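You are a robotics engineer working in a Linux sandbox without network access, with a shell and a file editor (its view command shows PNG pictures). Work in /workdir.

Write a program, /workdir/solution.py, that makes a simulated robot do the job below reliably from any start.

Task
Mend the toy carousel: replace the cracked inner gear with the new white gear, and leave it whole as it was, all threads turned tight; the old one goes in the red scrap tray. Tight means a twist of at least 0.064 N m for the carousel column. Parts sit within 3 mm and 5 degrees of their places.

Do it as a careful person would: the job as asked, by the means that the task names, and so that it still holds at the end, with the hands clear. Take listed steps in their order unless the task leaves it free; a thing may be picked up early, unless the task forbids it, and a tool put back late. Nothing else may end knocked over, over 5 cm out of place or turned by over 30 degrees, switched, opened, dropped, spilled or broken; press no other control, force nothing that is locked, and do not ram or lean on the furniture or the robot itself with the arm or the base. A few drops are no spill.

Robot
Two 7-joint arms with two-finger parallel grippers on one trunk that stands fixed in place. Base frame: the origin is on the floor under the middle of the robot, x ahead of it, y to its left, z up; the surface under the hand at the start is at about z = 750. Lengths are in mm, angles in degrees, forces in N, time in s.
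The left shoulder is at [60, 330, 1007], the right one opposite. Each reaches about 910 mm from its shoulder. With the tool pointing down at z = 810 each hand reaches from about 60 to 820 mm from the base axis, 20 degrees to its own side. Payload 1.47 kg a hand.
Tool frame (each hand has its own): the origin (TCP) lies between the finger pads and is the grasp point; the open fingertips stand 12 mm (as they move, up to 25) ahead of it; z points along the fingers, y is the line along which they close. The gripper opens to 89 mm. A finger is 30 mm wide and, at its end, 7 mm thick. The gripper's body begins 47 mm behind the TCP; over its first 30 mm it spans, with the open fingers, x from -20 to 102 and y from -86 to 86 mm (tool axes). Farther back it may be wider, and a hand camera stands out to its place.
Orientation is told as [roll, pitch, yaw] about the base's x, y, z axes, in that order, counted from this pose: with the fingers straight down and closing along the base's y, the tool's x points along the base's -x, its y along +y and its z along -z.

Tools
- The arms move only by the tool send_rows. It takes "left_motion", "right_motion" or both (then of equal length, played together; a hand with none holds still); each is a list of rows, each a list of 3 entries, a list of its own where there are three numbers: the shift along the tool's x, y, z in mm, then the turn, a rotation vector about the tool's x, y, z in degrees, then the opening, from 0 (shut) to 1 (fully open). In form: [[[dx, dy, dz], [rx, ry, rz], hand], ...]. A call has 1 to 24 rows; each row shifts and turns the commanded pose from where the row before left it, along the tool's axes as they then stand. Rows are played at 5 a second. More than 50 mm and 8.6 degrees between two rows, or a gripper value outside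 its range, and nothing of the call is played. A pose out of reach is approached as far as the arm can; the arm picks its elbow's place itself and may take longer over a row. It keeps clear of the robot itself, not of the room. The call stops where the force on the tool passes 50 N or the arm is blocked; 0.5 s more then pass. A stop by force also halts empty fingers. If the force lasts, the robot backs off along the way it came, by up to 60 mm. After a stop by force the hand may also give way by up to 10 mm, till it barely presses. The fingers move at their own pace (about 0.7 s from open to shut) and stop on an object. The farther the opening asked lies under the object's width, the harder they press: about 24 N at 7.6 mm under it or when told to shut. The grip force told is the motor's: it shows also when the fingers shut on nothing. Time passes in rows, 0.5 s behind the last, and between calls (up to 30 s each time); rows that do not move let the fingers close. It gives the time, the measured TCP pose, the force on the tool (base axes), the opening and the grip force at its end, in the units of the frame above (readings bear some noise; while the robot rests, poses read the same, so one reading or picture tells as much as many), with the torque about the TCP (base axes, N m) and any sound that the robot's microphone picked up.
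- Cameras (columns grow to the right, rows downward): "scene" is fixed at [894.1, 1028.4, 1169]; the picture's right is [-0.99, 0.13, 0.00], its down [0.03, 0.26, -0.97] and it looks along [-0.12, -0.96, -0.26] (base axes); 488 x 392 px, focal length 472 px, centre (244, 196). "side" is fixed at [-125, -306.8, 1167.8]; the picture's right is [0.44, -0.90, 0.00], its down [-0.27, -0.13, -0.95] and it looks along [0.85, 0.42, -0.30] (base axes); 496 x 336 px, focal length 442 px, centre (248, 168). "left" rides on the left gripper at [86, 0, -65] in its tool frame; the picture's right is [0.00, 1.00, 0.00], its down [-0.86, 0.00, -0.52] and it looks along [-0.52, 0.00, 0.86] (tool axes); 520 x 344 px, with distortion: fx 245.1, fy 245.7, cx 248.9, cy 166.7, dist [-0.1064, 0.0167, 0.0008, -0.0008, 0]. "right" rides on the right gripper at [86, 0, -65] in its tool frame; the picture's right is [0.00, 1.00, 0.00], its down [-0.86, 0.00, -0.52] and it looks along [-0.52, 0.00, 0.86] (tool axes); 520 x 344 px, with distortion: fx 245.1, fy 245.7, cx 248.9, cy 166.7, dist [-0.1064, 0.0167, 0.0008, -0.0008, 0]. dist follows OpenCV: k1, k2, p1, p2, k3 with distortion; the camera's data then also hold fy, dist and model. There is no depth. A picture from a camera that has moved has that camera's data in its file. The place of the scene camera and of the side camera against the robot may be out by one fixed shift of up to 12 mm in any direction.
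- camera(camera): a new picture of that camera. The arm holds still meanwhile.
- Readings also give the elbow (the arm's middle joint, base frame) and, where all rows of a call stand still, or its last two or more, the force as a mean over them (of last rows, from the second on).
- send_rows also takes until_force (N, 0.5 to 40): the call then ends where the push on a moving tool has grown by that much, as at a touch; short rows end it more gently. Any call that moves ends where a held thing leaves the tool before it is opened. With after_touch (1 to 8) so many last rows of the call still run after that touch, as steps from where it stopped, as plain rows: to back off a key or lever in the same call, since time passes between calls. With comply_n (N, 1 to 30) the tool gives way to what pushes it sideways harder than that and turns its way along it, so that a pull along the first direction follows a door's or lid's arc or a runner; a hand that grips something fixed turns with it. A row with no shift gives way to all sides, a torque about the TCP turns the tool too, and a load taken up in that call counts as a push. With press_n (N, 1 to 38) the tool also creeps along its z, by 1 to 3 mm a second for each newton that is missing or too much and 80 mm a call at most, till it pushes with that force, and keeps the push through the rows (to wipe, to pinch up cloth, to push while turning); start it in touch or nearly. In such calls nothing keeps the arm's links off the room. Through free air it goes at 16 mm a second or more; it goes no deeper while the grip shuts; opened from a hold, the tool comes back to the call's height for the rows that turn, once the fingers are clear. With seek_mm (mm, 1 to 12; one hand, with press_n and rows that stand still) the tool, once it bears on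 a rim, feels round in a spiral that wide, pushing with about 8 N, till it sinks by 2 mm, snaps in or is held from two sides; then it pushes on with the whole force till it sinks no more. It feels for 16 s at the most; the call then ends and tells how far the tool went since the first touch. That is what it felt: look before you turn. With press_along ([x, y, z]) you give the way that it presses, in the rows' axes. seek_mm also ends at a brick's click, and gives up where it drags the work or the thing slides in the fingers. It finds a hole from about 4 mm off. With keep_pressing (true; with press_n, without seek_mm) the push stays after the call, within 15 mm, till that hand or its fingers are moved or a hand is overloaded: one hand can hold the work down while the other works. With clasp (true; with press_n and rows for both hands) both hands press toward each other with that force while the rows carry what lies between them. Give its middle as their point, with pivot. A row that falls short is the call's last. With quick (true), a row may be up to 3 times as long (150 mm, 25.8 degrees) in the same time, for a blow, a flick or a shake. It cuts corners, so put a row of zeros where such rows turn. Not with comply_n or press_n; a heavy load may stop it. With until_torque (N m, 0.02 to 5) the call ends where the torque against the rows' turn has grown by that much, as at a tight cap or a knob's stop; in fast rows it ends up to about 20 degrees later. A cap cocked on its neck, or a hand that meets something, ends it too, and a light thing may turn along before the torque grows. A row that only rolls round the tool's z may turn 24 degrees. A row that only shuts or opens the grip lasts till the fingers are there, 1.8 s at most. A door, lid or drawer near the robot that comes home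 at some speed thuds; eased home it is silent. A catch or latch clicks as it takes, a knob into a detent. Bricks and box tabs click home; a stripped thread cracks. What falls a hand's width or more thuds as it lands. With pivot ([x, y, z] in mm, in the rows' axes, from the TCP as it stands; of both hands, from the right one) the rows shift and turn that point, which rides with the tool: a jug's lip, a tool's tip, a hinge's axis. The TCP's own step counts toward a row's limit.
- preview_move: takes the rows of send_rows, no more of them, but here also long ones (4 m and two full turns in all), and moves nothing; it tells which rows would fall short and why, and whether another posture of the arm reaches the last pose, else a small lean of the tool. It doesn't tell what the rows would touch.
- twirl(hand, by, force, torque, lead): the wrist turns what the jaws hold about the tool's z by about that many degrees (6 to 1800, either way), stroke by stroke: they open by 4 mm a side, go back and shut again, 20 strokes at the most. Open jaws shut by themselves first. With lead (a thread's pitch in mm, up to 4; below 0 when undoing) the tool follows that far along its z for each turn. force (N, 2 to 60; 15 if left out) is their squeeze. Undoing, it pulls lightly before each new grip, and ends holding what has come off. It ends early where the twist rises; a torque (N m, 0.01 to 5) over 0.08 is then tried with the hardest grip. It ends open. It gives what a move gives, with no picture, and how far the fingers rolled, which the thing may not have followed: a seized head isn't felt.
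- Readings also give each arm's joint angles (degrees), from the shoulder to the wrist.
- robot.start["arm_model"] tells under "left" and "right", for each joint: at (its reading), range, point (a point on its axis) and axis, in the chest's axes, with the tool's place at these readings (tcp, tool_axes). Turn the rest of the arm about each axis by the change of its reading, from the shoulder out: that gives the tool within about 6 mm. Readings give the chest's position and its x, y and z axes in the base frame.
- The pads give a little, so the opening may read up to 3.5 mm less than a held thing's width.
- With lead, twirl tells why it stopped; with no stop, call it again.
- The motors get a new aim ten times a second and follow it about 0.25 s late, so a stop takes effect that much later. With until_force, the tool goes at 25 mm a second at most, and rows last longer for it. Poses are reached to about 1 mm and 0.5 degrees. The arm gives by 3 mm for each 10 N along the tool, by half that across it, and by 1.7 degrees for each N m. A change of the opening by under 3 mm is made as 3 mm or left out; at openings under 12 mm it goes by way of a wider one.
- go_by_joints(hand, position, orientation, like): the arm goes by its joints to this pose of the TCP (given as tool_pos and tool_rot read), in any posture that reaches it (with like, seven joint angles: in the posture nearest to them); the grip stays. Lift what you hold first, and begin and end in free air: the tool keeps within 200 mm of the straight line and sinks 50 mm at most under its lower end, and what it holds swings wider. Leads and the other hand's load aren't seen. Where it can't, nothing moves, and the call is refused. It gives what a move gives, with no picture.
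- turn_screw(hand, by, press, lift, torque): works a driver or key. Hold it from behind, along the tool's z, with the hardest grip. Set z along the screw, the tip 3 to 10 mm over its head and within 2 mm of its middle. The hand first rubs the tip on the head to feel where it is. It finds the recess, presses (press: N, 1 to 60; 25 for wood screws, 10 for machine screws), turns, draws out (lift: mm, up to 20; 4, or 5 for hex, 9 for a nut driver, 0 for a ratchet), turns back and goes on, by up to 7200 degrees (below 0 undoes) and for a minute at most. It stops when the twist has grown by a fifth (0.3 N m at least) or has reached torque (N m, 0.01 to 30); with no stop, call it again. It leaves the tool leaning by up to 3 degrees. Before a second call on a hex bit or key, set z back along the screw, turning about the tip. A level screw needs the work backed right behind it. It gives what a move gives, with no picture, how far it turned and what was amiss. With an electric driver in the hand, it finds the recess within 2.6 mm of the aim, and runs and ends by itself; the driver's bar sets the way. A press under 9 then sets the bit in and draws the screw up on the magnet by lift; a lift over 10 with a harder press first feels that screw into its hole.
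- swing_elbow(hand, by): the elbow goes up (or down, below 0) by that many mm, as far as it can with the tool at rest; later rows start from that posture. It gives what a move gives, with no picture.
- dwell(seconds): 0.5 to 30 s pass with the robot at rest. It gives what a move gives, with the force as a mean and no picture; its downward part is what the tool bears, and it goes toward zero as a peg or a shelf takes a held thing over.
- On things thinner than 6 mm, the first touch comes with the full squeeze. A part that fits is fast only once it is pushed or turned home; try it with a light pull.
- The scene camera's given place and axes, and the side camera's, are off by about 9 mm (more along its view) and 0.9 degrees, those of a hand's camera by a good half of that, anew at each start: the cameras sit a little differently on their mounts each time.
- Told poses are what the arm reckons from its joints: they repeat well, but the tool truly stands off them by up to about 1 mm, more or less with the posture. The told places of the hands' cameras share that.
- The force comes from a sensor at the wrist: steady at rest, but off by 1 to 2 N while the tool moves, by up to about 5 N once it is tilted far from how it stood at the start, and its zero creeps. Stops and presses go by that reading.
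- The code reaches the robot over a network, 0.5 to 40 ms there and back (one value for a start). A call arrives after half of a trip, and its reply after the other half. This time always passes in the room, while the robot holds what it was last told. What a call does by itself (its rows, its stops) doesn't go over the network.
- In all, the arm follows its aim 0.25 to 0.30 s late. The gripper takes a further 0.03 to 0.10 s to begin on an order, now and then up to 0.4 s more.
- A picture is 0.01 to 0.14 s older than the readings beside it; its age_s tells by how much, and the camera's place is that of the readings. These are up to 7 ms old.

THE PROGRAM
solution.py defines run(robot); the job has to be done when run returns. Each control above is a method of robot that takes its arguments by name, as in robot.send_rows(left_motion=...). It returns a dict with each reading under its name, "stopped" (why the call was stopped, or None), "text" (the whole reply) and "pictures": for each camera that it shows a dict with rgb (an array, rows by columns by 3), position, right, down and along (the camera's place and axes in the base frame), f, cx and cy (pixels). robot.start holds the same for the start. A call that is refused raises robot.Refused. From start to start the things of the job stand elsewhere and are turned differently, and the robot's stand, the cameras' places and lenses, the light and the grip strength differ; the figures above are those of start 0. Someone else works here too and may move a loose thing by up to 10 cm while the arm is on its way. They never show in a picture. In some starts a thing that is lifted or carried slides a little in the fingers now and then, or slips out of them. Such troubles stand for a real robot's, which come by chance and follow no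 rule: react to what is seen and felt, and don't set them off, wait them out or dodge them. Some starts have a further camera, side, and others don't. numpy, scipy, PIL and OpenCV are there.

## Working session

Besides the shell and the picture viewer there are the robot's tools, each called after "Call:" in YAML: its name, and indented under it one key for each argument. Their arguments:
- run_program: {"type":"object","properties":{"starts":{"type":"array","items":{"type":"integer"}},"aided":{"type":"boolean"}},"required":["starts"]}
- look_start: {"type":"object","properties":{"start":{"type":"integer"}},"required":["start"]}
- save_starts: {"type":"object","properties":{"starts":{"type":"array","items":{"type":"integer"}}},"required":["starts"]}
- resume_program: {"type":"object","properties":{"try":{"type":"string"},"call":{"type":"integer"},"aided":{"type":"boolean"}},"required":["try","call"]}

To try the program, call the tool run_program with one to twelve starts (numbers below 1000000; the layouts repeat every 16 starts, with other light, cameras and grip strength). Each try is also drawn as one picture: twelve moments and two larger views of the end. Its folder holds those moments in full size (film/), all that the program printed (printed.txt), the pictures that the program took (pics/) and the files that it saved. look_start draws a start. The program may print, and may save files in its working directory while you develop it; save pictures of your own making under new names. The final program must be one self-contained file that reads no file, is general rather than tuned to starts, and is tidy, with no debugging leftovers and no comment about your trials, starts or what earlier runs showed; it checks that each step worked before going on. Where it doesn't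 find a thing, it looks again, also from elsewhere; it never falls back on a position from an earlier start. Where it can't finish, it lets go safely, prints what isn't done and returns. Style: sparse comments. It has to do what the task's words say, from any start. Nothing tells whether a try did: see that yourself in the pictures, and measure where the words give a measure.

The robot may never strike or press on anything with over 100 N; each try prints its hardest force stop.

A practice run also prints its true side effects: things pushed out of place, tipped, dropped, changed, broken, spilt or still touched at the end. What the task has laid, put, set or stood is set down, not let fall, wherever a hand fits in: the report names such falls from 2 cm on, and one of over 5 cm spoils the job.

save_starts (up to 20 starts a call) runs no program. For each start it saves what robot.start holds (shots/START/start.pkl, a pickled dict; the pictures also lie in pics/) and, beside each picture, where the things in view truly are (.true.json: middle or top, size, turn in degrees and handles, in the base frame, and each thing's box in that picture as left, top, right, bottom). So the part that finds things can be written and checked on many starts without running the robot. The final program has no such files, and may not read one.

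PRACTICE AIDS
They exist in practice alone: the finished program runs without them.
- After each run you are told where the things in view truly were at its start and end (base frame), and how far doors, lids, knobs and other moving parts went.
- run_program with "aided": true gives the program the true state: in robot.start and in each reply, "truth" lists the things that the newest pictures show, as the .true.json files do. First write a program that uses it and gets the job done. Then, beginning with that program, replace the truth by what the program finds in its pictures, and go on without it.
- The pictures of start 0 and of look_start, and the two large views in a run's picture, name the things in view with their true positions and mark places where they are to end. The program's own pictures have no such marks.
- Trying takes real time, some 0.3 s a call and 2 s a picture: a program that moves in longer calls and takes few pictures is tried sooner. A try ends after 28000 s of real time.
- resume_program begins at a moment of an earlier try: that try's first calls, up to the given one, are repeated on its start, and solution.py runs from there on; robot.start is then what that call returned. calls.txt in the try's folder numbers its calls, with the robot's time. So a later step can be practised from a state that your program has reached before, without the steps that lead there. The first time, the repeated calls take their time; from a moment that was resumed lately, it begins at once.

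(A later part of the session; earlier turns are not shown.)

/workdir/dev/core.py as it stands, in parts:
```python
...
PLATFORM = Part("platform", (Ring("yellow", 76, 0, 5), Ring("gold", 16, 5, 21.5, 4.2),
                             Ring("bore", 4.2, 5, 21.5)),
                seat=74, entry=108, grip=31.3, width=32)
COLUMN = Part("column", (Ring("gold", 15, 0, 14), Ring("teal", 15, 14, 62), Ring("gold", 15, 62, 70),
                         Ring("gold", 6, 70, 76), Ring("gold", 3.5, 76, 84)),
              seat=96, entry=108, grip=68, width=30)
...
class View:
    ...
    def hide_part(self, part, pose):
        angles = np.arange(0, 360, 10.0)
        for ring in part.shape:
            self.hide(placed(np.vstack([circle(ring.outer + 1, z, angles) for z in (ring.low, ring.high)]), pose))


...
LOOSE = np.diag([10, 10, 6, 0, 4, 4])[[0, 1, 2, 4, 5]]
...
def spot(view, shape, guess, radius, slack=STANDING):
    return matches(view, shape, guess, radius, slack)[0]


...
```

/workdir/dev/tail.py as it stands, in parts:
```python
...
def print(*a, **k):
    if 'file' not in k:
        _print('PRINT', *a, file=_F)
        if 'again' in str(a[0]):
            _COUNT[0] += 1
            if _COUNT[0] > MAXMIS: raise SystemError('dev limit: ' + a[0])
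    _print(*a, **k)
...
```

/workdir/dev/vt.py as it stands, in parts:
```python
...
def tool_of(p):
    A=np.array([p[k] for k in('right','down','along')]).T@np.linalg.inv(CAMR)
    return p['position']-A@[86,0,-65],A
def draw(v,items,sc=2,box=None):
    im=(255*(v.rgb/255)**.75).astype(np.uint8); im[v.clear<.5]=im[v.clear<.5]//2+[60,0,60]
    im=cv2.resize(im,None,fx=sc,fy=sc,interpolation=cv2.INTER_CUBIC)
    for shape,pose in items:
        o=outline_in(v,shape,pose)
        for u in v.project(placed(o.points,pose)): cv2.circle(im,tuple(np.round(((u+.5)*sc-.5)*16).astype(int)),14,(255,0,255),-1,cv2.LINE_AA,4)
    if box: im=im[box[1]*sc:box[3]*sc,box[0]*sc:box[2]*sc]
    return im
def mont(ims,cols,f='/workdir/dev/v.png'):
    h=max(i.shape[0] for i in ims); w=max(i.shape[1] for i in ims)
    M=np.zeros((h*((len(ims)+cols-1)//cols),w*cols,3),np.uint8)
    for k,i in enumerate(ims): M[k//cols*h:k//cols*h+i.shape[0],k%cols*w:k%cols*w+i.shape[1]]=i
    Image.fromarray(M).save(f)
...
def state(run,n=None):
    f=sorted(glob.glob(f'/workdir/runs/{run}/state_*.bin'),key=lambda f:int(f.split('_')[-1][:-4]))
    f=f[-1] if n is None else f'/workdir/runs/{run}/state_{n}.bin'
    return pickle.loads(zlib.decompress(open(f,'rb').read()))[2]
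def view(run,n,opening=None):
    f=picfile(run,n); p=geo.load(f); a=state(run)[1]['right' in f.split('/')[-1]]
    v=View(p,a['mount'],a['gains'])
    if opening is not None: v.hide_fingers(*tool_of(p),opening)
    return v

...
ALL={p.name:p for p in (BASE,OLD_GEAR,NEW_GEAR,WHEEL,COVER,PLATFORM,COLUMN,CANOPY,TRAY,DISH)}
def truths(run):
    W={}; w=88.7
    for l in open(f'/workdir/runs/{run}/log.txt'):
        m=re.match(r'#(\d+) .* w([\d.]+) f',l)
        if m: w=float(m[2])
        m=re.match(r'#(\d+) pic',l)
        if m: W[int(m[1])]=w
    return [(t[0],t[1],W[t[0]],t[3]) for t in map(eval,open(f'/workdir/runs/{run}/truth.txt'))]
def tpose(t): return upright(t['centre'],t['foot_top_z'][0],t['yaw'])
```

```bash
cd /workdir; awk '/=== fit column/{f=1} f' runs/019_start28/log.txt | cut -c1-210 | awk '/> slide_on/{f=1} f' | grep -v "spot " | awk '/^#[0-9]+ t[0-9]+ l1  p/{c++; if(c>4 && c%12) next} /^>/{c=0} {print}' | head -130
```

```text
> slide_on column
#434 t470 l8 until_force=3 p[306.0 597.6 924.3] r[0.1 0.1 -132.6] F[-0.4 0.3 -0.2] T[-0.010 0.080 0.010] w30.0 f28.3 STOP TOUCH as was asked; the commanded pose now lies on the  
#435 t472 l4 until_force=3 p[305.5 597.8 917.5] r[-0.1 0.2 -132.5] F[-2.1 1.4 -2.1] T[0.030 -0.050 0.020] w30.0 f28.1 STOP TOUCH as was asked; the commanded pose now lies on the  
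> tighten
> regrip
#436 t473 l1  p[306.7 596.9 918.9] r[0.0 -0.3 -132.5] F[0.1 0.4 0.3] T[-0.060 0.020 0.010] w47.6 f0.0  
#437 t474 l6  p[306.5 597.1 919.2] r[-0.1 0.1 -22.6] F[0.4 0.2 0.0] T[-0.020 0.060 0.010] w47.6 f0.0  
#438 t475 l1  p[306.4 597.0 919.2] r[-0.1 0.1 -22.8] F[0.4 0.5 0.0] T[-0.070 0.070 0.000] w47.6 f0.0  
#439 pic left
   see column True [307.3 597.4 849.5 -154.4] moved 1.9 ERR [1.3 -1.6] true [306.0, 599.0, 892.0] yaw 120.0 tilt 0
#440 t476 l1  p[307.0 597.9 919.3] r[-0.1 0.1 -22.3] F[0.3 0.3 -0.1] T[-0.040 0.060 0.010] w47.6 f0.0  
#441 t477 l1  p[308.0 597.2 919.2] r[0.0 0.1 -22.4] F[0.3 0.1 0.1] T[-0.010 0.050 0.010] w47.6 f0.0  
#444 t482 l10 until_torque=0.05 press_n=3 p[308.0 598.5 918.8] r[-0.1 0.0 117.6] F[2.7 3.0 2.2] T[-0.120 0.130 0.000] w29.6 f27.3  
> regrip
#445 t483 l1  p[308.7 598.8 918.7] r[0.2 0.1 117.4] F[0.0 0.3 0.1] T[-0.040 0.020 0.010] w47.6 f0.0  
#446 t486 l10  p[306.9 597.1 917.4] r[0.1 0.1 -22.8] F[0.2 0.1 -0.1] T[-0.020 0.040 0.010] w47.6 f0.0  
#447 t487 l1  p[307.0 597.2 917.6] r[0.2 0.0 -22.9] F[0.2 0.2 0.1] T[-0.030 0.040 0.010] w47.6 f0.0  
#448 pic left
   see column True [310.6 596.9 849.0 -14.2] moved 3.5 ERR [1.6 -1.1] true [309.0, 598.0, 892.0] yaw -100.0 tilt 0
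#449 t488 l1  p[311.0 596.9 917.7] r[0.1 0.1 -22.9] F[0.1 0.3 0.0] T[-0.060 0.030 0.010] w47.6 f0.1  
#450 t488 l1  p[310.4 597.4 917.7] r[0.0 -0.4 -22.4] F[-0.1 0.0 0.0] T[-0.010 0.000 0.010] w47.6 f0.0  
#453 t492 l10 until_torque=0.05 press_n=3 p[308.6 596.3 917.3] r[-0.3 0.1 -117.9] F[0.0 -0.2 0.2] T[-0.020 -0.020 0.020] w29.6 f27.4 STOP the torque grew by the amount asked; the commanded pose is now the measu
> snug
#454 t493 l1  p[308.6 596.3 917.3] r[-0.3 0.1 -118.6] F[-0.1 0.2 0.0] T[-0.030 0.040 0.020] w29.6 f28.0  
#455 t494 l1  p[308.5 596.3 917.3] r[-0.3 0.1 -119.6] F[0.1 0.3 0.2] T[-0.040 0.060 0.020] w29.6 f28.1  
#456 t495 l1  p[308.5 596.3 917.3] r[-0.3 0.1 -120.6] F[0.2 0.1 0.1] T[0.010 0.090 0.020] w29.6 f27.9  
#457 t496 l1  p[308.5 596.3 917.3] r[-0.3 0.0 -121.6] F[0.1 0.3 0.0] T[-0.030 0.060 0.020] w29.6 f27.8  
#465 t502 l1  p[308.3 596.5 917.3] r[-0.3 0.0 -129.7] F[0.2 0.2 0.2] T[-0.050 0.040 0.030] w29.6 f27.5  
#477 t510 l1  p[308.3 596.6 917.3] r[-0.3 -0.1 -141.6] F[-1.5 1.8 0.2] T[0.010 0.070 0.040] w29.6 f28.1  
#489 t519 l1  p[308.5 597.1 917.6] r[-0.2 -0.3 -153.6] F[-1.5 2.3 0.0] T[-0.030 0.050 0.030] w29.2 f27.5  
#501 t528 l1  p[308.6 597.2 917.6] r[-0.2 -0.4 -165.6] F[-1.5 2.4 0.1] T[-0.050 0.050 0.030] w29.2 f28.1  
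#513 t537 l1  p[308.8 597.4 917.6] r[-0.2 -0.5 -177.5] F[-1.9 2.5 0.0] T[0.020 0.040 0.030] w29.2 f28.0  
#525 t546 l1  p[309.0 597.4 917.6] r[-0.2 -0.6 170.5] F[-1.5 2.9 0.1] T[-0.080 0.020 0.020] w29.2 f27.9  
#537 t555 l1  p[309.1 597.4 917.5] r[-0.2 -0.4 158.2] F[2.3 3.0 0.1] T[0.130 -0.020 0.020] w29.2 f27.7  
#549 t564 l1  p[309.3 597.3 917.4] r[-0.2 -0.4 146.2] F[2.1 2.7 -0.1] T[-0.080 0.030 0.010] w29.2 f27.5  
#561 t573 l1  p[309.4 597.4 917.3] r[-0.1 -0.4 134.4] F[2.6 3.1 -0.2] T[0.110 -0.100 0.020] w29.2 f27.9  
#573 t582 l1  p[309.6 597.3 917.3] r[-0.1 -0.3 122.4] F[2.1 3.0 0.5] T[0.090 -0.140 0.020] w29.2 f28.6  
#585 t591 l1  p[309.6 597.2 917.3] r[-0.1 -0.3 110.4] F[2.3 2.4 -0.3] T[-0.140 0.080 0.020] w29.2 f27.7  
#597 t600 l1  p[309.1 597.1 917.3] r[0.0 -0.3 98.3] F[1.7 2.9 -0.1] T[-0.150 -0.140 0.020] w29.6 f27.7  
> regrip
#599 t602 l1  p[308.3 596.4 917.1] r[0.0 -0.2 97.3] F[0.4 0.2 0.0] T[-0.040 0.060 0.020] w48.4 f0.0  
#600 t604 l11  p[308.7 596.8 917.5] r[0.0 0.2 -22.8] F[0.4 0.2 0.0] T[-0.030 0.050 0.000] w48.4 f0.0  
#601 t605 l1  p[308.7 596.7 917.4] r[0.0 0.2 -23.1] F[0.2 0.2 0.2] T[-0.040 0.030 0.000] w48.4 f0.0  
#602 pic left
   see column True [310.6 594.7 848.3 106.0] moved 3.4 ERR [1.6 -1.3] true [309.0, 596.0, 891.0] yaw 19.0 tilt 0
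#603 t606 l1  p[311.2 594.7 917.7] r[0.0 0.2 -22.6] F[0.3 0.3 -0.3] T[-0.060 0.050 0.000] w48.4 f0.1  
#604 t607 l1  p[310.5 594.0 917.8] r[0.0 0.2 -23.1] F[0.2 0.2 -0.2] T[-0.050 0.030 0.010] w48.4 f0.0  
#607 t612 l10 until_torque=0.05 press_n=3 p[309.6 596.3 917.1] r[0.0 0.0 117.0] F[-1.8 1.6 2.1] T[0.060 0.190 0.010] w30.0 f27.7  
> regrip
#608 t613 l1  p[310.4 595.9 915.7] r[0.0 0.0 117.0] F[0.5 0.1 -0.4] T[-0.030 0.070 0.000] w47.6 f0.1  
#609 t616 l10  p[310.4 594.7 916.0] r[0.0 -0.4 -23.0] F[0.4 0.4 0.2] T[-0.080 0.070 0.020] w47.6 f0.1  
#610 t616 l1  p[310.4 595.1 916.2] r[0.1 -0.4 -23.2] F[0.0 0.4 0.1] T[-0.060 0.000 0.020] w47.6 f0.2  
#611 pic left
   see column True [311.5 594.3 847.4 -113.8] moved 3.0 ERR [1.5 -1.7] true [310.0, 596.0, 891.0] yaw 159.0 tilt 0
#612 t617 l1  p[311.5 594.4 916.3] r[-0.3 0.2 -23.3] F[0.2 0.4 -0.1] T[-0.070 0.010 0.010] w47.6 f0.1  
#613 t618 l1  p[311.6 594.9 916.6] r[-0.2 0.2 -23.3] F[0.8 2.0 0.2] T[-0.050 0.020 0.010] w30.0 f27.8  
#614 t620 l10 until_torque=0.05 press_n=3 p[309.8 594.2 916.2] r[-0.2 0.2 -111.6] F[-0.6 0.5 -0.4] T[0.020 -0.020 0.020] w30.0 f28.1 STOP the torque grew by the amount asked; the commanded pose is now the measu
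> snug
#615 t620 l1  p[309.7 594.2 916.2] r[-0.2 0.2 -112.7] F[-0.1 0.5 -0.3] T[-0.050 0.020 0.020] w30.0 f28.1  
#616 t621 l1  p[309.7 594.2 916.2] r[-0.2 0.2 -113.7] F[0.3 0.5 -0.2] T[-0.060 0.080 0.030] w30.0 f28.3  
#617 t622 l1  p[309.6 594.2 916.2] r[-0.2 0.2 -114.7] F[0.2 0.5 -0.1] T[-0.060 0.050 0.010] w30.0 f27.9  
#618 t623 l1  p[309.6 594.2 916.2] r[-0.2 0.2 -115.6] F[0.0 0.4 -0.3] T[-0.050 0.030 0.020] w30.0 f27.9  
#626 t629 l1  p[309.5 594.2 916.2] r[-0.2 0.2 -123.4] F[-1.7 1.7 0.1] T[0.010 0.080 0.030] w30.0 f28.0  
#638 t638 l1  p[309.3 594.3 916.1] r[-0.2 0.2 -135.5] F[-1.8 1.7 -0.1] T[-0.030 0.040 0.030] w30.0 f27.4  
#650 t647 l1  p[309.3 594.5 916.1] r[-0.2 0.2 -147.4] F[-1.8 1.7 0.1] T[-0.050 0.040 0.030] w30.0 f28.2  
#662 t656 l1  p[309.3 594.8 915.9] r[-0.2 0.0 -159.7] F[-1.7 1.9 -0.2] T[-0.040 0.080 0.030] w30.0 f28.2  
#667 t660 l4 until_torque=0.05 press_n=3 p[309.9 596.5 915.8] r[-0.1 -0.3 117.0] F[-1.2 3.2 2.5] T[0.050 -0.120 0.020] w30.0 f28.4  
> regrip
#668 t661 l1  p[309.9 596.6 915.9] r[-0.1 -0.3 117.0] F[0.3 0.0 0.2] T[-0.020 0.040 0.000] w47.6 f0.1  
#669 t664 l10  p[309.9 594.7 914.0] r[0.1 0.3 -22.9] F[0.2 0.3 -0.4] T[-0.050 0.020 0.000] w47.6 f0.1  
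#670 t665 l1  p[310.0 594.5 914.0] r[0.0 0.3 -23.3] F[0.4 0.4 -0.2] T[-0.070 0.050 0.000] w47.6 f0.1  
#671 pic left
   see column True [312.2 594.3 846.6 26.5] moved 3.9 ERR [1.2 -0.7] true [311.0, 595.0, 890.0] yaw -60.0 tilt 0
#672 t665 l1  p[312.5 593.9 914.2] r[0.0 0.3 -23.3] F[0.3 -0.1 -0.2] T[-0.010 0.040 0.010] w47.6 f0.0  
#673 t666 l1  p[311.9 594.4 913.9] r[-0.1 -0.2 -23.3] F[0.2 -0.1 -0.1] T[-0.010 0.040 0.000] w47.6 f0.0  
#675 t670 l10 until_torque=0.05 press_n=3 p[312.9 595.9 913.8] r[-0.1 0.1 116.8] F[2.9 3.2 2.4] T[-0.080 0.110 0.010] w29.6 f27.3  
> regrip
#676 t672 l1  p[313.2 596.1 913.6] r[0.1 0.1 116.6] F[0.3 0.1 0.0] T[-0.030 0.040 0.010] w48.4 f0.1  
#677 t675 l10  p[312.6 593.9 911.6] r[0.3 -0.4 -23.1] F[0.2 -0.2 -0.1] T[-0.010 0.030 0.000] w48.4 f0.0  
#678 t676 l1  p[312.3 594.2 911.5] r[0.3 -0.4 -23.3] F[0.4 0.1 -0.2] T[-0.050 0.060 0.010] w48.4 f0.1  
#679 pic left
   see column True [315.6 594.1 846.4 166.5] moved 3.3 ERR [1.6 -0.9] true [314.0, 595.0, 889.0] yaw 80.0 tilt 0
#680 t676 l1  p[315.4 594.3 911.5] r[-0.2 -0.2 -23.4] F[0.3 0.1 -0.4] T[-0.030 0.040 0.000] w48.4 f0.0  
#681 t678 l1  p[315.5 594.3 911.6] r[0.0 0.3 -23.4] F[0.3 0.6 0.2] T[-0.030 0.020 0.000] w29.6 f28.8  
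#682 t681 l10 until_torque=0.05 press_n=3 p[314.2 595.9 911.5] r[0.3 -0.1 116.1] F[-3.1 2.5 0.8] T[0.100 -0.060 0.020] w29.6 f28.3  
> regrip
#683 t683 l1  p[313.5 595.7 911.3] r[0.0 0.1 115.9] F[0.2 0.0 0.0] T[-0.010 0.030 0.020] w48.4 f0.0  
#684 t685 l11  p[315.3 594.3 911.3] r[-0.2 0.0 -23.2] F[0.5 -0.2 -0.2] T[0.020 0.070 0.010] w48.4 f0.1  
#685 t686 l1  p[315.3 594.3 911.4] r[-0.2 0.0 -23.4] F[0.4 0.0 0.0] T[-0.020 0.060 0.010] w48.4 f0.0  
#686 pic left
   see column True [315.7 593.5 845.7 -54.0] moved 3.5 ERR [1.7 -1.5] true [314.0, 595.0, 889.0] yaw -141.0 tilt 0
#687 t687 l1  p[316.2 593.8 911.4] r[-0.2 0.0 -23.4] F[0.2 0.0 -0.1] T[0.000 0.030 0.010] w48.4 f0.0  
#688 t688 l1  p[314.8 593.3 911.3] r[0.4 0.3 -23.9] F[0.2 0.2 0.0] T[-0.040 0.040 0.010] w48.4 f0.1  
#691 t692 l10 until_torque=0.05 press_n=3 p[314.5 592.1 911.1] r[-0.1 -0.3 -115.3] F[-0.2 0.9 0.4] T[-0.070 0.040 0.000] w30.0 f28.2 STOP the torque grew by the amount asked; the commanded pose is now the measu
> snug
#692 t693 l1  p[314.4 592.1 911.1] r[0.0 -0.4 -115.8] F[0.4 0.3 0.1] T[-0.040 0.050 0.090] w30.0 f27.8  
#693 t693 l1  p[314.4 592.1 911.1] r[0.0 -0.4 -116.9] F[0.4 0.3 -0.1] T[-0.050 0.070 0.090] w30.0 f27.8  
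#694 t694 l1  p[314.4 592.2 911.1] r[0.0 -0.4 -117.7] F[0.1 0.3 -0.1] T[-0.060 0.020 0.100] w30.0 f28.0  
#695 t695 l1  p[314.3 592.2 911.1] r[0.0 -0.4 -118.9] F[0.2 0.1 -0.1] T[-0.020 0.050 0.100] w30.0 f27.8  
#703 t701 l1  p[314.3 592.0 961.6] r[0.0 0.0 -124.3] F[0.3 0.2 -0.2] T[-0.050 0.030 0.010] w47.6 f0.0  
#705 pic left
   see column True [315.8 593.6 845.4 -154.1] moved 1.6 ERR [-0.2 -1.4] true [316.0, 595.0, 889.0] yaw 119.0 tilt 0
=== fit canopy at call 705
> fetch canopy
> grasp canopy
> hover canopy
#706 t704 l1  p[314.4 592.3 963.6] r[0.0 0.0 -124.3] F[0.2 0.4 -0.2] T[-0.080 0.010 0.010] w42.9 f0.1  
#707 t707 l9  p[609.3 375.2 963.5] r[-0.1 -0.1 -175.3] F[0.4 0.0 -0.2] T[-0.010 0.040 0.010] w42.9 f0.1  
#708 t709 l4  p[609.5 374.6 867.9] r[-0.1 -0.2 -175.3] F[0.4 0.0 -0.1] T[-0.030 0.040 0.010] w42.9 f0.0  
#709 t710 l1  p[609.5 374.7 867.8] r[-0.1 -0.2 -175.3] F[0.3 0.2 0.0] T[-0.050 0.030 0.010] w42.9 f0.1  
#710 pic left
   see canopy True [608.6 373.5 748.7 -40.4] moved 0.1 ERR [0.6 -1.5] true [608.0, 375.0, 782.0] yaw -130.0 tilt 0
#711 t711 l1  p[609.5 374.7 867.8] r[-0.1 -0.2 -175.3] F[0.5 0.1 -0.2] T[-0.030 0.060 0.010] w42.9 f0.1  
#712 t714 l11 until_force=4 p[609.7 374.0 817.4] r[0.3 0.1 -175.3] F[0.2 0.2 -0.3] T[-0.040 0.020 0.010] w42.9 f0.0  
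#713 t715 l1  p[609.7 374.0 817.7] r[0.3 0.2 -175.3] F[0.2 0.4 -0.2] T[-0.060 0.020 0.010] w42.9 f0.0  
#714 pic left
   see canopy True [608.6 373.7 748.6 -40.4] moved 0.2 ERR [0.6 -1.3] true [608.0, 375.0, 782.0] yaw -130.0 tilt 0
#718 pic left
   INHAND canopy true-model(tool) [-0.5 0.1 -1.9] tilt 0 model lean 0.0
#719 t718 l3  p[608.4 373.5 842.2] r[-0.1 -0.2 -175.3] F[0.4 0.1 -0.8] T[-0.020 0.050 0.020] w22.6 f28.1  
> line_up canopy
#720 t721 l5  p[608.4 373.1 1012.6] r[-0.1 0.2 -175.8] F[0.0 0.1 -0.9] T[-0.030 0.000 0.010] w22.6 f28.1  
#721 t725 l13  p[289.4 563.0 1014.2] r[-0.1 0.0 -132.4] F[0.2 -0.1 -1.0] T[0.010 0.020 0.010] w22.6 f27.8  
#722 t726 l1  p[288.6 563.9 1013.8] r[-0.1 0.0 -132.3] F[0.3 0.0 -0.9] T[-0.010 0.040 0.020] w22.6 f27.5  
#723 pic left
   INHAND canopy true-model(tool) [0.2 0.3 -1.8] tilt 0 model lean 0.2
   drop -1.0 match 0.92
   still_there True
#724 t727 l2  p[315.3 593.8 1006.5] r[-0.1 0.0 -132.3] F[0.4 -0.2 -0.8] T[0.020 0.050 0.020] w22.6 f28.0  
#725 t728 l1  p[315.7 592.6 1007.0] r[-0.1 0.0 -132.3] F[0.4 -0.1 -1.1] T[-0.010 0.040 0.010] w22.6 f28.2  
```

```bash
cd /workdir/dev; python -c "
from vt import *
for run in ('019_start28','019_start17','019_start24'):
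    print(run)
    for n,t,w,l in truths(run):
        if 'column' in t and 'platform' in t and t['column']['centre'][2]>880 and l!='canopy':
            print(' ',n,*[f\"{k[:4]} {t[k]['centre']} {t[k]['yaw']:.0f} t{t[k]['tilt']} z{t[k]['foot_top_z'][0]}\" for k in ('base','platform','column') if k in t])
" | cut -c1-190 | awk 'NR<28 || NR%2'
```

```text
019_start28
  8 base [302.0, 600.0, 804.0] -87 t0 z750.0 plat [302.0, 600.0, 855.0] -87 t0 z824.0 colu [302.0, 600.0, 888.0] -87 t0 z846.0
  11 base [302.0, 600.0, 804.0] -87 t0 z750.0 plat [302.0, 600.0, 855.0] -87 t0 z824.0 colu [302.0, 600.0, 888.0] -87 t0 z846.0
  14 base [302.0, 600.0, 804.0] -87 t0 z750.0 plat [302.0, 600.0, 855.0] -87 t0 z824.0 colu [302.0, 600.0, 888.0] -87 t0 z846.0
  17 base [302.0, 600.0, 804.0] -87 t0 z750.0 plat [302.0, 600.0, 855.0] -87 t0 z824.0 colu [302.0, 600.0, 888.0] -87 t0 z846.0
  20 base [302.0, 600.0, 804.0] -87 t0 z750.0 plat [302.0, 600.0, 855.0] -87 t0 z824.0 colu [302.0, 600.0, 888.0] -87 t0 z846.0
  25 base [302.0, 600.0, 804.0] -87 t0 z750.0 plat [302.0, 600.0, 855.0] -87 t0 z824.0 colu [302.0, 600.0, 888.0] -87 t0 z846.0
  28 base [302.0, 600.0, 804.0] -87 t0 z750.0 plat [302.0, 600.0, 855.0] -87 t0 z824.0 colu [302.0, 600.0, 888.0] -87 t0 z846.0
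  32 base [302.0, 600.0, 804.0] -87 t0 z750.0 plat [302.0, 600.0, 855.0] -87 t0 z824.0 colu [302.0, 600.0, 888.0] -87 t0 z846.0
  36 base [302.0, 600.0, 804.0] -87 t0 z750.0 plat [302.0, 600.0, 855.0] -87 t0 z824.0 colu [302.0, 600.0, 888.0] -87 t0 z846.0
  40 base [302.0, 600.0, 804.0] -87 t0 z750.0 plat [302.0, 600.0, 855.0] -87 t0 z824.0 colu [302.0, 600.0, 888.0] -87 t0 z846.0
  55 base [302.0, 600.0, 804.0] -87 t0 z750.0 plat [302.0, 600.0, 855.0] -87 t0 z824.0 colu [302.0, 600.0, 888.0] -87 t0 z846.0
  59 base [302.0, 600.0, 804.0] -87 t0 z750.0 plat [302.0, 600.0, 855.0] -87 t0 z824.0 colu [302.0, 600.0, 888.0] -87 t0 z846.0
  63 base [302.0, 600.0, 804.0] -87 t0 z750.0 plat [302.0, 600.0, 855.0] -87 t0 z824.0 colu [302.0, 600.0, 888.0] -87 t0 z846.0
  69 base [302.0, 600.0, 804.0] -87 t0 z750.0 plat [302.0, 600.0, 855.0] -87 t0 z824.0 colu [302.0, 599.0, 888.0] -87 t0 z846.0
  73 base [302.0, 600.0, 804.0] -87 t0 z750.0 plat [302.0, 600.0, 855.0] -87 t0 z824.0 colu [302.0, 600.0, 888.0] -87 t0 z846.0
  82 base [302.0, 600.0, 804.0] -87 t0 z750.0 plat [302.0, 600.0, 855.0] -87 t0 z824.0 colu [302.0, 600.0, 889.0] 133 t0 z847.0
  89 base [304.0, 600.0, 804.0] -89 t0 z750.0 plat [304.0, 600.0, 855.0] -89 t0 z824.0 colu [304.0, 600.0, 890.0] -7 t0 z848.0
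  98 base [304.0, 600.0, 804.0] -89 t0 z750.0 plat [304.0, 600.0, 855.0] -89 t0 z824.0 colu [304.0, 600.0, 890.0] -146 t0 z848.0
  107 base [304.0, 600.0, 804.0] -89 t0 z750.0 plat [304.0, 600.0, 855.0] -89 t0 z824.0 colu [304.0, 600.0, 891.0] 74 t0 z849.0
  116 base [304.0, 600.0, 804.0] -89 t0 z750.0 plat [304.0, 600.0, 855.0] -89 t0 z824.0 colu [304.0, 600.0, 892.0] -66 t0 z850.0
  125 base [304.0, 600.0, 804.0] -89 t0 z750.0 plat [304.0, 600.0, 855.0] -89 t0 z824.0 colu [304.0, 600.0, 892.0] 155 t0 z850.0
  134 base [304.0, 600.0, 804.0] -89 t0 z750.0 plat [304.0, 600.0, 855.0] -89 t0 z824.0 colu [304.0, 600.0, 892.0] 15 t0 z850.0
  140 base [304.0, 600.0, 804.0] -89 t0 z750.0 plat [304.0, 600.0, 855.0] -89 t0 z824.0 colu [304.0, 600.0, 892.0] -124 t0 z850.0
  152 base [304.0, 600.0, 804.0] -89 t0 z750.0 plat [304.0, 600.0, 855.0] -89 t0 z824.0 colu [304.0, 600.0, 892.0] 96 t0 z850.0
  432 base [306.0, 599.0, 804.0] -88 t0 z750.0 plat [306.0, 599.0, 855.0] 12 t0 z824.0 colu [307.0, 598.0, 915.0] 120 t0 z873.0
  439 base [306.0, 599.0, 804.0] -88 t0 z750.0 plat [306.0, 599.0, 855.0] 12 t0 z824.0 colu [306.0, 599.0, 892.0] 120 t0 z850.0
  602 base [309.0, 596.0, 804.0] -92 t0 z750.0 plat [309.0, 596.0, 855.0] 8 t0 z824.0 colu [309.0, 596.0, 891.0] 19 t0 z849.0
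  671 base [311.0, 595.0, 804.0] -91 t0 z750.0 plat [311.0, 596.0, 855.0] 9 t0 z824.0 colu [311.0, 595.0, 890.0] -60 t0 z848.0
  686 base [314.0, 595.0, 804.0] -94 t0 z750.0 plat [314.0, 595.0, 855.0] 6 t0 z824.0 colu [314.0, 595.0, 889.0] -141 t0 z847.0
  710 base [316.0, 595.0, 804.0] -93 t0 z750.0 plat [316.0, 595.0, 855.0] 7 t0 z824.0 colu [316.0, 595.0, 889.0] 119 t0 z847.0
  732 base [316.0, 595.0, 804.0] -93 t0 z750.0 plat [316.0, 595.0, 855.0] 7 t0 z824.0 colu [316.0, 595.0, 889.0] 119 t0 z847.0
  8 base [479.0, 370.0, 804.0] -72 t0 z750.0 plat [479.0, 370.0, 855.0] -72 t0 z824.0 colu [479.0, 370.0, 888.0] -72 t0 z846.0
  14 base [479.0, 370.0, 804.0] -72 t0 z750.0 plat [479.0, 370.0, 855.0] -72 t0 z824.0 colu [479.0, 370.0, 888.0] -72 t0 z846.0
  20 base [479.0, 370.0, 804.0] -72 t0 z750.0 plat [479.0, 370.0, 855.0] -72 t0 z824.0 colu [479.0, 370.0, 888.0] -72 t0 z846.0
  28 base [479.0, 370.0, 804.0] -72 t0 z750.0 plat [479.0, 370.0, 855.0] -72 t0 z824.0 colu [479.0, 370.0, 888.0] -72 t0 z846.0
  36 base [479.0, 370.0, 804.0] -72 t0 z750.0 plat [479.0, 370.0, 855.0] -72 t0 z824.0 colu [479.0, 370.0, 888.0] -72 t0 z846.0
  57 base [479.0, 370.0, 804.0] -72 t0 z750.0 plat [479.0, 370.0, 855.0] -72 t0 z824.0 colu [479.0, 370.0, 888.0] -72 t0 z846.0
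  65 base [479.0, 370.0, 804.0] -72 t0 z750.0 plat [479.0, 370.0, 855.0] -72 t0 z824.0 colu [479.0, 370.0, 888.0] -72 t0 z846.0
  75 base [479.0, 370.0, 804.0] -72 t0 z750.0 plat [479.0, 370.0, 855.0] -72 t0 z824.0 colu [479.0, 370.0, 888.0] -72 t0 z846.0
  93 base [483.0, 377.0, 804.0] -70 t0 z750.0 plat [483.0, 377.0, 855.0] -70 t0 z824.0 colu [483.0, 377.0, 890.0] 10 t0 z848.0
  110 base [485.0, 380.0, 804.0] -72 t0 z750.0 plat [485.0, 380.0, 855.0] -72 t0 z824.0 colu [485.0, 380.0, 891.0] 90 t0 z849.0
  128 base [487.0, 382.0, 804.0] -70 t0 z750.0 plat [487.0, 382.0, 855.0] -70 t0 z824.0 colu [487.0, 382.0, 892.0] 171 t0 z850.0
  144 base [488.0, 383.0, 804.0] -71 t0 z750.0 plat [488.0, 383.0, 855.0] -71 t0 z824.0 colu [488.0, 383.0, 892.0] -109 t0 z850.0
  420 base [488.0, 385.0, 804.0] -70 t0 z750.0 plat [489.0, 385.0, 855.0] -72 t0 z824.0 colu [489.0, 386.0, 913.0] 109 t0 z871.0
  439 base [489.0, 386.0, 804.0] -72 t0 z750.0 plat [490.0, 387.0, 855.0] -73 t0 z824.0 colu [489.0, 386.0, 892.0] -112 t0 z850.0
  456 base [489.0, 386.0, 804.0] -72 t0 z750.0 plat [490.0, 387.0, 855.0] -73 t0 z824.0 colu [489.0, 386.0, 891.0] 167 t0 z849.0
  472 base [490.0, 386.0, 804.0] -72 t0 z750.0 plat [490.0, 387.0, 855.0] -73 t0 z824.0 colu [490.0, 386.0, 889.0] 87 t0 z847.0
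  512 base [490.0, 388.0, 804.0] -73 t0 z750.0 plat [490.0, 388.0, 855.0] -75 t0 z824.0 colu [490.0, 388.0, 888.0] 104 t0 z846.0
  521 base [490.0, 388.0, 804.0] -73 t0 z750.0 plat [490.0, 388.0, 855.0] -75 t0 z824.0 colu [490.0, 388.0, 888.0] 104 t0 z846.0
019_start24
  12 base [679.0, 58.0, 804.0] 164 t0 z750.0 plat [679.0, 58.0, 855.0] 164 t0 z824.0 colu [679.0, 58.0, 888.0] 164 t0 z846.0
  18 base [679.0, 58.0, 804.0] 164 t0 z750.0 plat [679.0, 58.0, 855.0] 164 t0 z824.0 colu [679.0, 58.0, 888.0] 164 t0 z846.0
  26 base [679.0, 58.0, 804.0] 164 t0 z750.0 plat [679.0, 58.0, 855.0] 164 t0 z824.0 colu [679.0, 58.0, 888.0] 164 t0 z846.0
  33 base [679.0, 58.0, 804.0] 164 t0 z750.0 plat [679.0, 58.0, 855.0] 164 t0 z824.0 colu [679.0, 58.0, 888.0] 164 t0 z846.0
  41 base [679.0, 58.0, 804.0] 164 t0 z750.0 plat [679.0, 58.0, 855.0] 164 t0 z824.0 colu [679.0, 58.0, 888.0] 164 t0 z846.0
  59 base [678.0, 58.0, 804.0] 164 t0 z750.0 plat [678.0, 58.0, 855.0] 164 t0 z824.0 colu [678.0, 58.0, 888.0] 164 t0 z846.0
  66 base [679.0, 58.0, 804.0] 164 t0 z750.0 plat [679.0, 58.0, 855.0] 164 t0 z824.0 colu [679.0, 58.0, 888.0] 164 t0 z846.0
  77 base [678.0, 57.0, 804.0] 163 t0 z750.0 plat [678.0, 57.0, 855.0] 163 t0 z824.0 colu [678.0, 57.0, 889.0] 24 t0 z847.0
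  95 base [677.0, 58.0, 804.0] 164 t0 z750.0 plat [677.0, 58.0, 855.0] 164 t0 z824.0 colu [677.0, 58.0, 890.0] 104 t0 z848.0
  112 base [676.0, 56.0, 804.0] 162 t0 z750.0 plat [676.0, 56.0, 855.0] 162 t0 z824.0 colu [676.0, 56.0, 892.0] -175 t0 z850.0
  130 base [675.0, 56.0, 804.0] 161 t0 z750.0 plat [675.0, 56.0, 855.0] 161 t0 z824.0 colu [674.0, 56.0, 892.0] -95 t0 z850.0
  148 base [675.0, 56.0, 804.0] 161 t0 z750.0 plat [675.0, 56.0, 855.0] 161 t0 z824.0 colu [674.0, 55.0, 892.0] -16 t0 z850.0
  468 base [674.0, 55.0, 804.0] 162 t0 z750.0 plat [675.0, 55.0, 855.0] 170 t0 z824.0 colu [674.0, 55.0, 892.0] -15 t0 z850.0
  491 base [673.0, 50.0, 804.0] 158 t0 z750.0 plat [674.0, 50.0, 855.0] 165 t0 z824.0 colu [673.0, 50.0, 891.0] -94 t0 z849.0
  518 base [673.0, 50.0, 804.0] 158 t0 z750.0 plat [674.0, 50.0, 855.0] 165 t0 z824.0 colu [673.0, 50.0, 890.0] -175 t0 z848.0
  533 base [673.0, 50.0, 804.0] 158 t0 z750.0 plat [674.0, 50.0, 855.0] 165 t0 z824.0 colu [673.0, 50.0, 889.0] 104 t0 z847.0
  564 base [673.0, 50.0, 804.0] 158 t0 z750.0 plat [674.0, 50.0, 855.0] 165 t0 z824.0 colu [673.0, 50.0, 888.0] -21 t0 z846.0
  584 base [673.0, 50.0, 804.0] 158 t0 z750.0 plat [674.0, 50.0, 855.0] 165 t0 z824.0 colu [673.0, 50.0, 888.0] -21 t0 z846.0
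```

```bash
cd /workdir/dev; cat > t9.py <<'E'
from vt import *
import sys
for run in sorted(glob.glob('../runs/019_*')):
    run=run.split('/')[-1]; out={}; seen=[]
    last=None
    for n,t,w,l in truths(run):
        if l and l in t and l!=last:
            v=view(run,n,w); tcp,A=tool_of(v.picture); p=ALL[l]; tp=tpose(t[l])
            if l=='canopy':
                g,s=spot(v,p.shape,tp,4,LOOSE)
            else: g,s=spot(v,p.shape,tp,4)
            out.setdefault(l,[]).append(f"{((g[:3]-tcp)@A)[1]:.1f}/{s:.2f}")
        last=l
    print(run,*[f"{k[:5]} {' '.join(x[:4])} |" for k,x in out.items()])
E
python t9.py
```

```text
019_start17 canop 0.8/0.86 0.1/0.90 | colum -0.0/0.35 0.5/0.68 0.2/0.57 | platf 0.1/0.54 0.0/0.75 | cover -0.1/0.57 0.1/0.70 | drive -0.7/0.51 -0.6/0.74 | crack 0.1/0.32 | white 0.1/0.54 |
019_start20 canop 0.3/0.84 0.4/0.82 | colum -0.3/0.56 0.0/0.83 0.3/0.43 | platf 0.5/0.61 0.4/0.73 | cover 0.1/0.67 0.2/0.71 | drive -0.2/0.45 -0.5/0.75 | crack 1.3/0.38 | white -0.2/0.92 0.1/0.47 |
019_start21 canop 0.4/0.94 | colum -0.0/0.65 0.2/0.66 | platf 0.3/0.62 | cover 0.5/0.64 | drive -0.8/0.53 | crack 1.4/0.21 -0.2/0.38 -0.3/0.35 -0.1/0.35 |
019_start22 canop 0.1/0.88 -0.2/0.92 | colum 0.0/0.46 0.1/0.77 0.0/0.65 | platf 0.2/0.55 0.2/0.75 | cover 0.3/0.64 0.2/0.65 0.5/0.65 | drive -0.7/0.48 0.1/0.78 | crack 1.1/0.36 | white 0.1/0.61 0.3/0.48 |
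019_start24 canop -0.7/0.96 0.0/0.95 | colum 0.0/0.64 -0.4/0.75 0.2/0.39 | platf 0.1/0.66 0.1/0.74 | cover -0.3/0.62 0.0/0.63 | drive -0.5/0.53 0.6/0.66 | crack 1.3/0.28 | white 0.0/0.80 -0.4/0.58 |
019_start26 canop 0.1/0.92 | colum -0.4/0.59 -0.2/0.67 | platf 0.0/0.78 | cover -0.1/0.62 | drive -0.5/0.30 |
019_start28 canop -0.4/0.89 0.1/0.94 | colum -0.1/0.60 -0.4/0.63 0.2/0.48 | platf -0.1/0.59 -0.0/0.80 | cover -0.3/0.63 0.2/0.69 | drive -0.8/0.48 0.3/0.69 | crack 0.9/0.16 | white -0.4/0.35 |
019_start30 canop -1.3/0.92 | colum -0.0/0.70 -0.4/0.77 -0.2/0.69 0.4/0.79 | platf 0.1/0.68 0.2/0.85 | cover 0.2/0.64 0.1/0.69 | drive -0.6/0.46 -0.3/0.73 | crack 1.4/0.22 | white 0.3/0.79 0.3/0.53 |
```

```bash
cd /workdir/dev; python -c "
from vt import *
T={n:(t,w,l) for n,t,w,l in truths('019_start30')}
ims=[]
for n in (417,422,428,436):
    t,w,l=T[n]; v=view('019_start30',n,w); tcp,A=tool_of(v.picture)
    tp=tpose(t['column']); g,s=spot(v,COLUMN.shape,tp,6)
    print(n,'tcp',tcp,'true',tp[:3],'fit',g[:3],s,'tool',(g[:3]-tcp)@A,(tp[:3]-tcp)@A)
    it=[(COLUMN.shape,g)]
    if n>425:
        tp=tpose(t['platform']); v.hide_part(COLUMN,g); g,s=spot(v,PLATFORM.shape,tp,6); print('   plat',tp[:3],g[:3],s); it.append((PLATFORM.shape,g))
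    ims.append(draw(v,it,3,(120,40,380,290)))
mont(ims,2)
print(state('019_start30')[1][0]['mount'])
"; grep -n "ERR" ../runs/019_start30/log.txt | cut -c1-150 | awk 'NR%2' | head -50
```

```text
417 tcp [459.27  26.6  817.23] true [460.  30. 750.] fit [459.06  28.18 749.8 ] 0.56469065 tool [-1.01 -0.98 67.44] [-1.36 -3.   67.24]
422 tcp [458.62  26.76 817.14] true [459.  28. 750.] fit [458.21  27.03 749.65] 0.6918147 tool [ 0.1  -0.17 67.5 ] [ 0.13 -1.42 67.15]
428 tcp [624.17 153.35 939.17] true [625. 155. 872.] fit [624.25 153.31 872.11] 0.7398394 tool [ 0.38 -0.05 67.07] [ 0.6  -1.88 67.17]
   plat [625. 156. 824.] [624.38 154.41 823.74] 0.697095
436 tcp [623.79 152.61 925.55] true [625. 154. 858.] fit [623.68 152.75 858.13] 0.6013079 tool [ 0.06 -0.17 67.43] [ 0.96 -1.75 67.56]
   plat [625. 156. 824.] [624.29 154.51 823.96] 0.7562942
[-7.77  2.72 -5.19 -0.18 -0.21 -0.69]
57:   see canopy True [626.9 157.1 908.0 -20.3] moved 0.2 ERR [-1.1 -1.9] true [628.0, 159.0, 941.0] yaw -170.0 tilt 0
91:   see canopy True [778.7 68.0 749.5 -23.2] moved 1.7 ERR [-0.3 -2.0] true [779.0, 70.0, 782.0] yaw -173.0 tilt 0
106:   see column True [626.8 157.2 845.9 -20.3] moved 0.2 ERR [-1.2 -1.8] true [628.0, 159.0, 888.0] yaw -170.0 tilt 0
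128:   see column True [627.0 157.6 846.8 -160.1] moved 2.2 ERR [0.0 -1.4] true [627.0, 159.0, 889.0] yaw 51.0 tilt 0
147:   see column True [626.9 157.5 848.1 -79.8] moved 2.1 ERR [-0.1 -1.5] true [627.0, 159.0, 890.0] yaw 131.0 tilt 0
167:   see column True [626.0 157.3 849.4 0.8] moved 1.8 ERR [0.0 -1.7] true [626.0, 159.0, 892.0] yaw -148.0 tilt 0
190:   see column True [625.9 157.4 850.2 81.9] moved 1.9 ERR [-0.1 -1.6] true [626.0, 159.0, 892.0] yaw -67.0 tilt 0
211:   see column True [625.3 157.0 850.2 162.1] moved 2.1 ERR [-0.7 -2.0] true [626.0, 159.0, 892.0] yaw 13.0 tilt 0
239:   see platform True [625.4 157.5 823.6 9.1] moved 0.6 ERR [-0.6 -1.5] true [626.0, 159.0, 855.0] yaw -171.0 tilt 0
267:   see platform True [379.1 -83.9 749.8 -6.5] moved 0.9 ERR [-0.9 -0.9] true [380.0, -83.0, 781.0] yaw 174.0 tilt 0
283:   see cover True [625.2 156.3 777.6 -20.3] moved 0.2 ERR [-0.8 -1.7] true [626.0, 158.0, 799.0] yaw -171.0 tilt 0
314:   see drive wheel True [625.4 157.0 768.7 -20.3] moved 0.7 ERR [-0.6 -1.0] true [626.0, 158.0, 797.0] yaw -170.0 tilt 0
345:   see drive wheel True [458.6 -204.1 748.8 -56.6] moved 1.4 ERR [-1.4 -1.1] true [460.0, -203.0, 777.0] yaw 151.0 tilt 0
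358:   see cracked gear True [588.5 149.9 769.8 -20.3] moved 70.4 ERR [-1.5 -2.1] true [590.0, 152.0, 782.0] yaw -171.0 tilt 0
367:   see cracked gear True [589.5 150.4 769.8 -20.3] moved 1.1 ERR [-0.5 -1.6] true [590.0, 152.0, 782.0] yaw -171.0 tilt 0
375:   see cracked gear True [589.9 150.2 769.8 -20.3] moved 0.4 ERR [-0.1 -1.8] true [590.0, 152.0, 782.0] yaw -171.0 tilt 0
402:   see cracked gear True [556.2 -47.8 753.3 -66.7] moved 1.6 ERR [-1.8 -0.8] true [558.0, -47.0, 766.0] yaw 140.0 tilt 0
419:   see white gear True [862.3 263.0 753.9 0.0] moved 0.6 ERR [-0.7 -2.0] true [863.0, 265.0, 766.0] yaw -157.0 tilt 0
448:   see white gear True [676.3 -20.6 749.8 -25.4] moved 1.3 ERR [-0.7 -0.6] true [677.0, -20.0, 762.0] yaw 176.0 tilt 0
470:   see base True [624.5 155.3 749.2 189.1] moved 0.3 ERR [-0.5 -1.7] true [625.0, 157.0, 804.0] yaw -170.0 tilt 0
482:   see white gear True [589.9 150.3 769.7 58.7] moved 0.2 ERR [0.9 -0.7] true [589.0, 151.0, 782.0] yaw -101.0 tilt 0
500:   see drive wheel True [458.9 -204.2 749.4 -56.6] moved 0.2 ERR [-1.1 -1.2] true [460.0, -203.0, 777.0] yaw 151.0 tilt 0
530:   see drive wheel True [624.9 155.7 769.1 -20.0] moved 0.4 ERR [-0.1 -1.3] true [625.0, 157.0, 797.0] yaw -172.0 tilt 0
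548:   see cover True [715.7 292.2 750.0 -6.0] moved 0.3 ERR [-0.3 -1.8] true [716.0, 294.0, 771.0] yaw -156.0 tilt 0
586:   see platform True [396.8 -108.4 749.9 -8.9] moved 30.3 ERR [-1.2 -1.4] true [398.0, -107.0, 781.0] yaw 174.0 tilt 0
599:   see platform True [396.7 -108.4 750.2 -7.0] moved 0.1 ERR [-1.3 -1.4] true [398.0, -107.0, 781.0] yaw 174.0 tilt 0
644:   see column True [459.3 28.2 749.5 141.8] moved 0.1 ERR [-0.7 -1.8] true [460.0, 30.0, 792.0] yaw -7.0 tilt 0
667:   see platform True [624.3 154.4 823.7 9.8] moved 0.3 ERR [-0.7 -1.6] true [625.0, 156.0, 855.0] yaw -168.0 tilt 0
730:   see column True [714.7 276.5 749.8 -165.5] moved 0.5 ERR [-0.3 -2.5] true [715.0, 279.0, 792.0] yaw 46.0 tilt 0
753:   see platform True [624.5 154.6 823.8 10.1] moved 0.3 ERR [-0.5 -1.4] true [625.0, 156.0, 855.0] yaw -168.0 tilt 0
816:   see column True [716.1 275.5 749.8 -145.1] moved 0.2 ERR [0.1 -1.5] true [716.0, 277.0, 792.0] yaw 67.0 tilt 0
840:   see platform True [624.6 154.8 823.8 9.7] moved 0.2 ERR [-0.4 -1.2] true [625.0, 156.0, 855.0] yaw -168.0 tilt 0
900:   see column True [715.0 276.5 749.7 -144.3] moved 0.4 ERR [-1.0 -2.5] true [716.0, 279.0, 792.0] yaw 68.0 tilt 0
910:   see column True [715.3 276.5 749.6 -144.3] moved 0.2 ERR [-0.7 -2.5] true [716.0, 279.0, 792.0] yaw 68.0 tilt 0
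921:   see column True [715.2 276.6 749.7 -144.3] moved 0.0 ERR [-0.8 -2.4] true [716.0, 279.0, 792.0] yaw 68.0 tilt 0
989:   see column True [714.9 276.2 749.8 -143.9] moved 0.8 ERR [-0.1 -1.8] true [715.0, 278.0, 792.0] yaw 69.0 tilt 0
1003:   see column True [714.9 275.9 749.8 -143.9] moved 0.3 ERR [-0.1 -2.1] true [715.0, 278.0, 792.0] yaw 69.0 tilt 0
```

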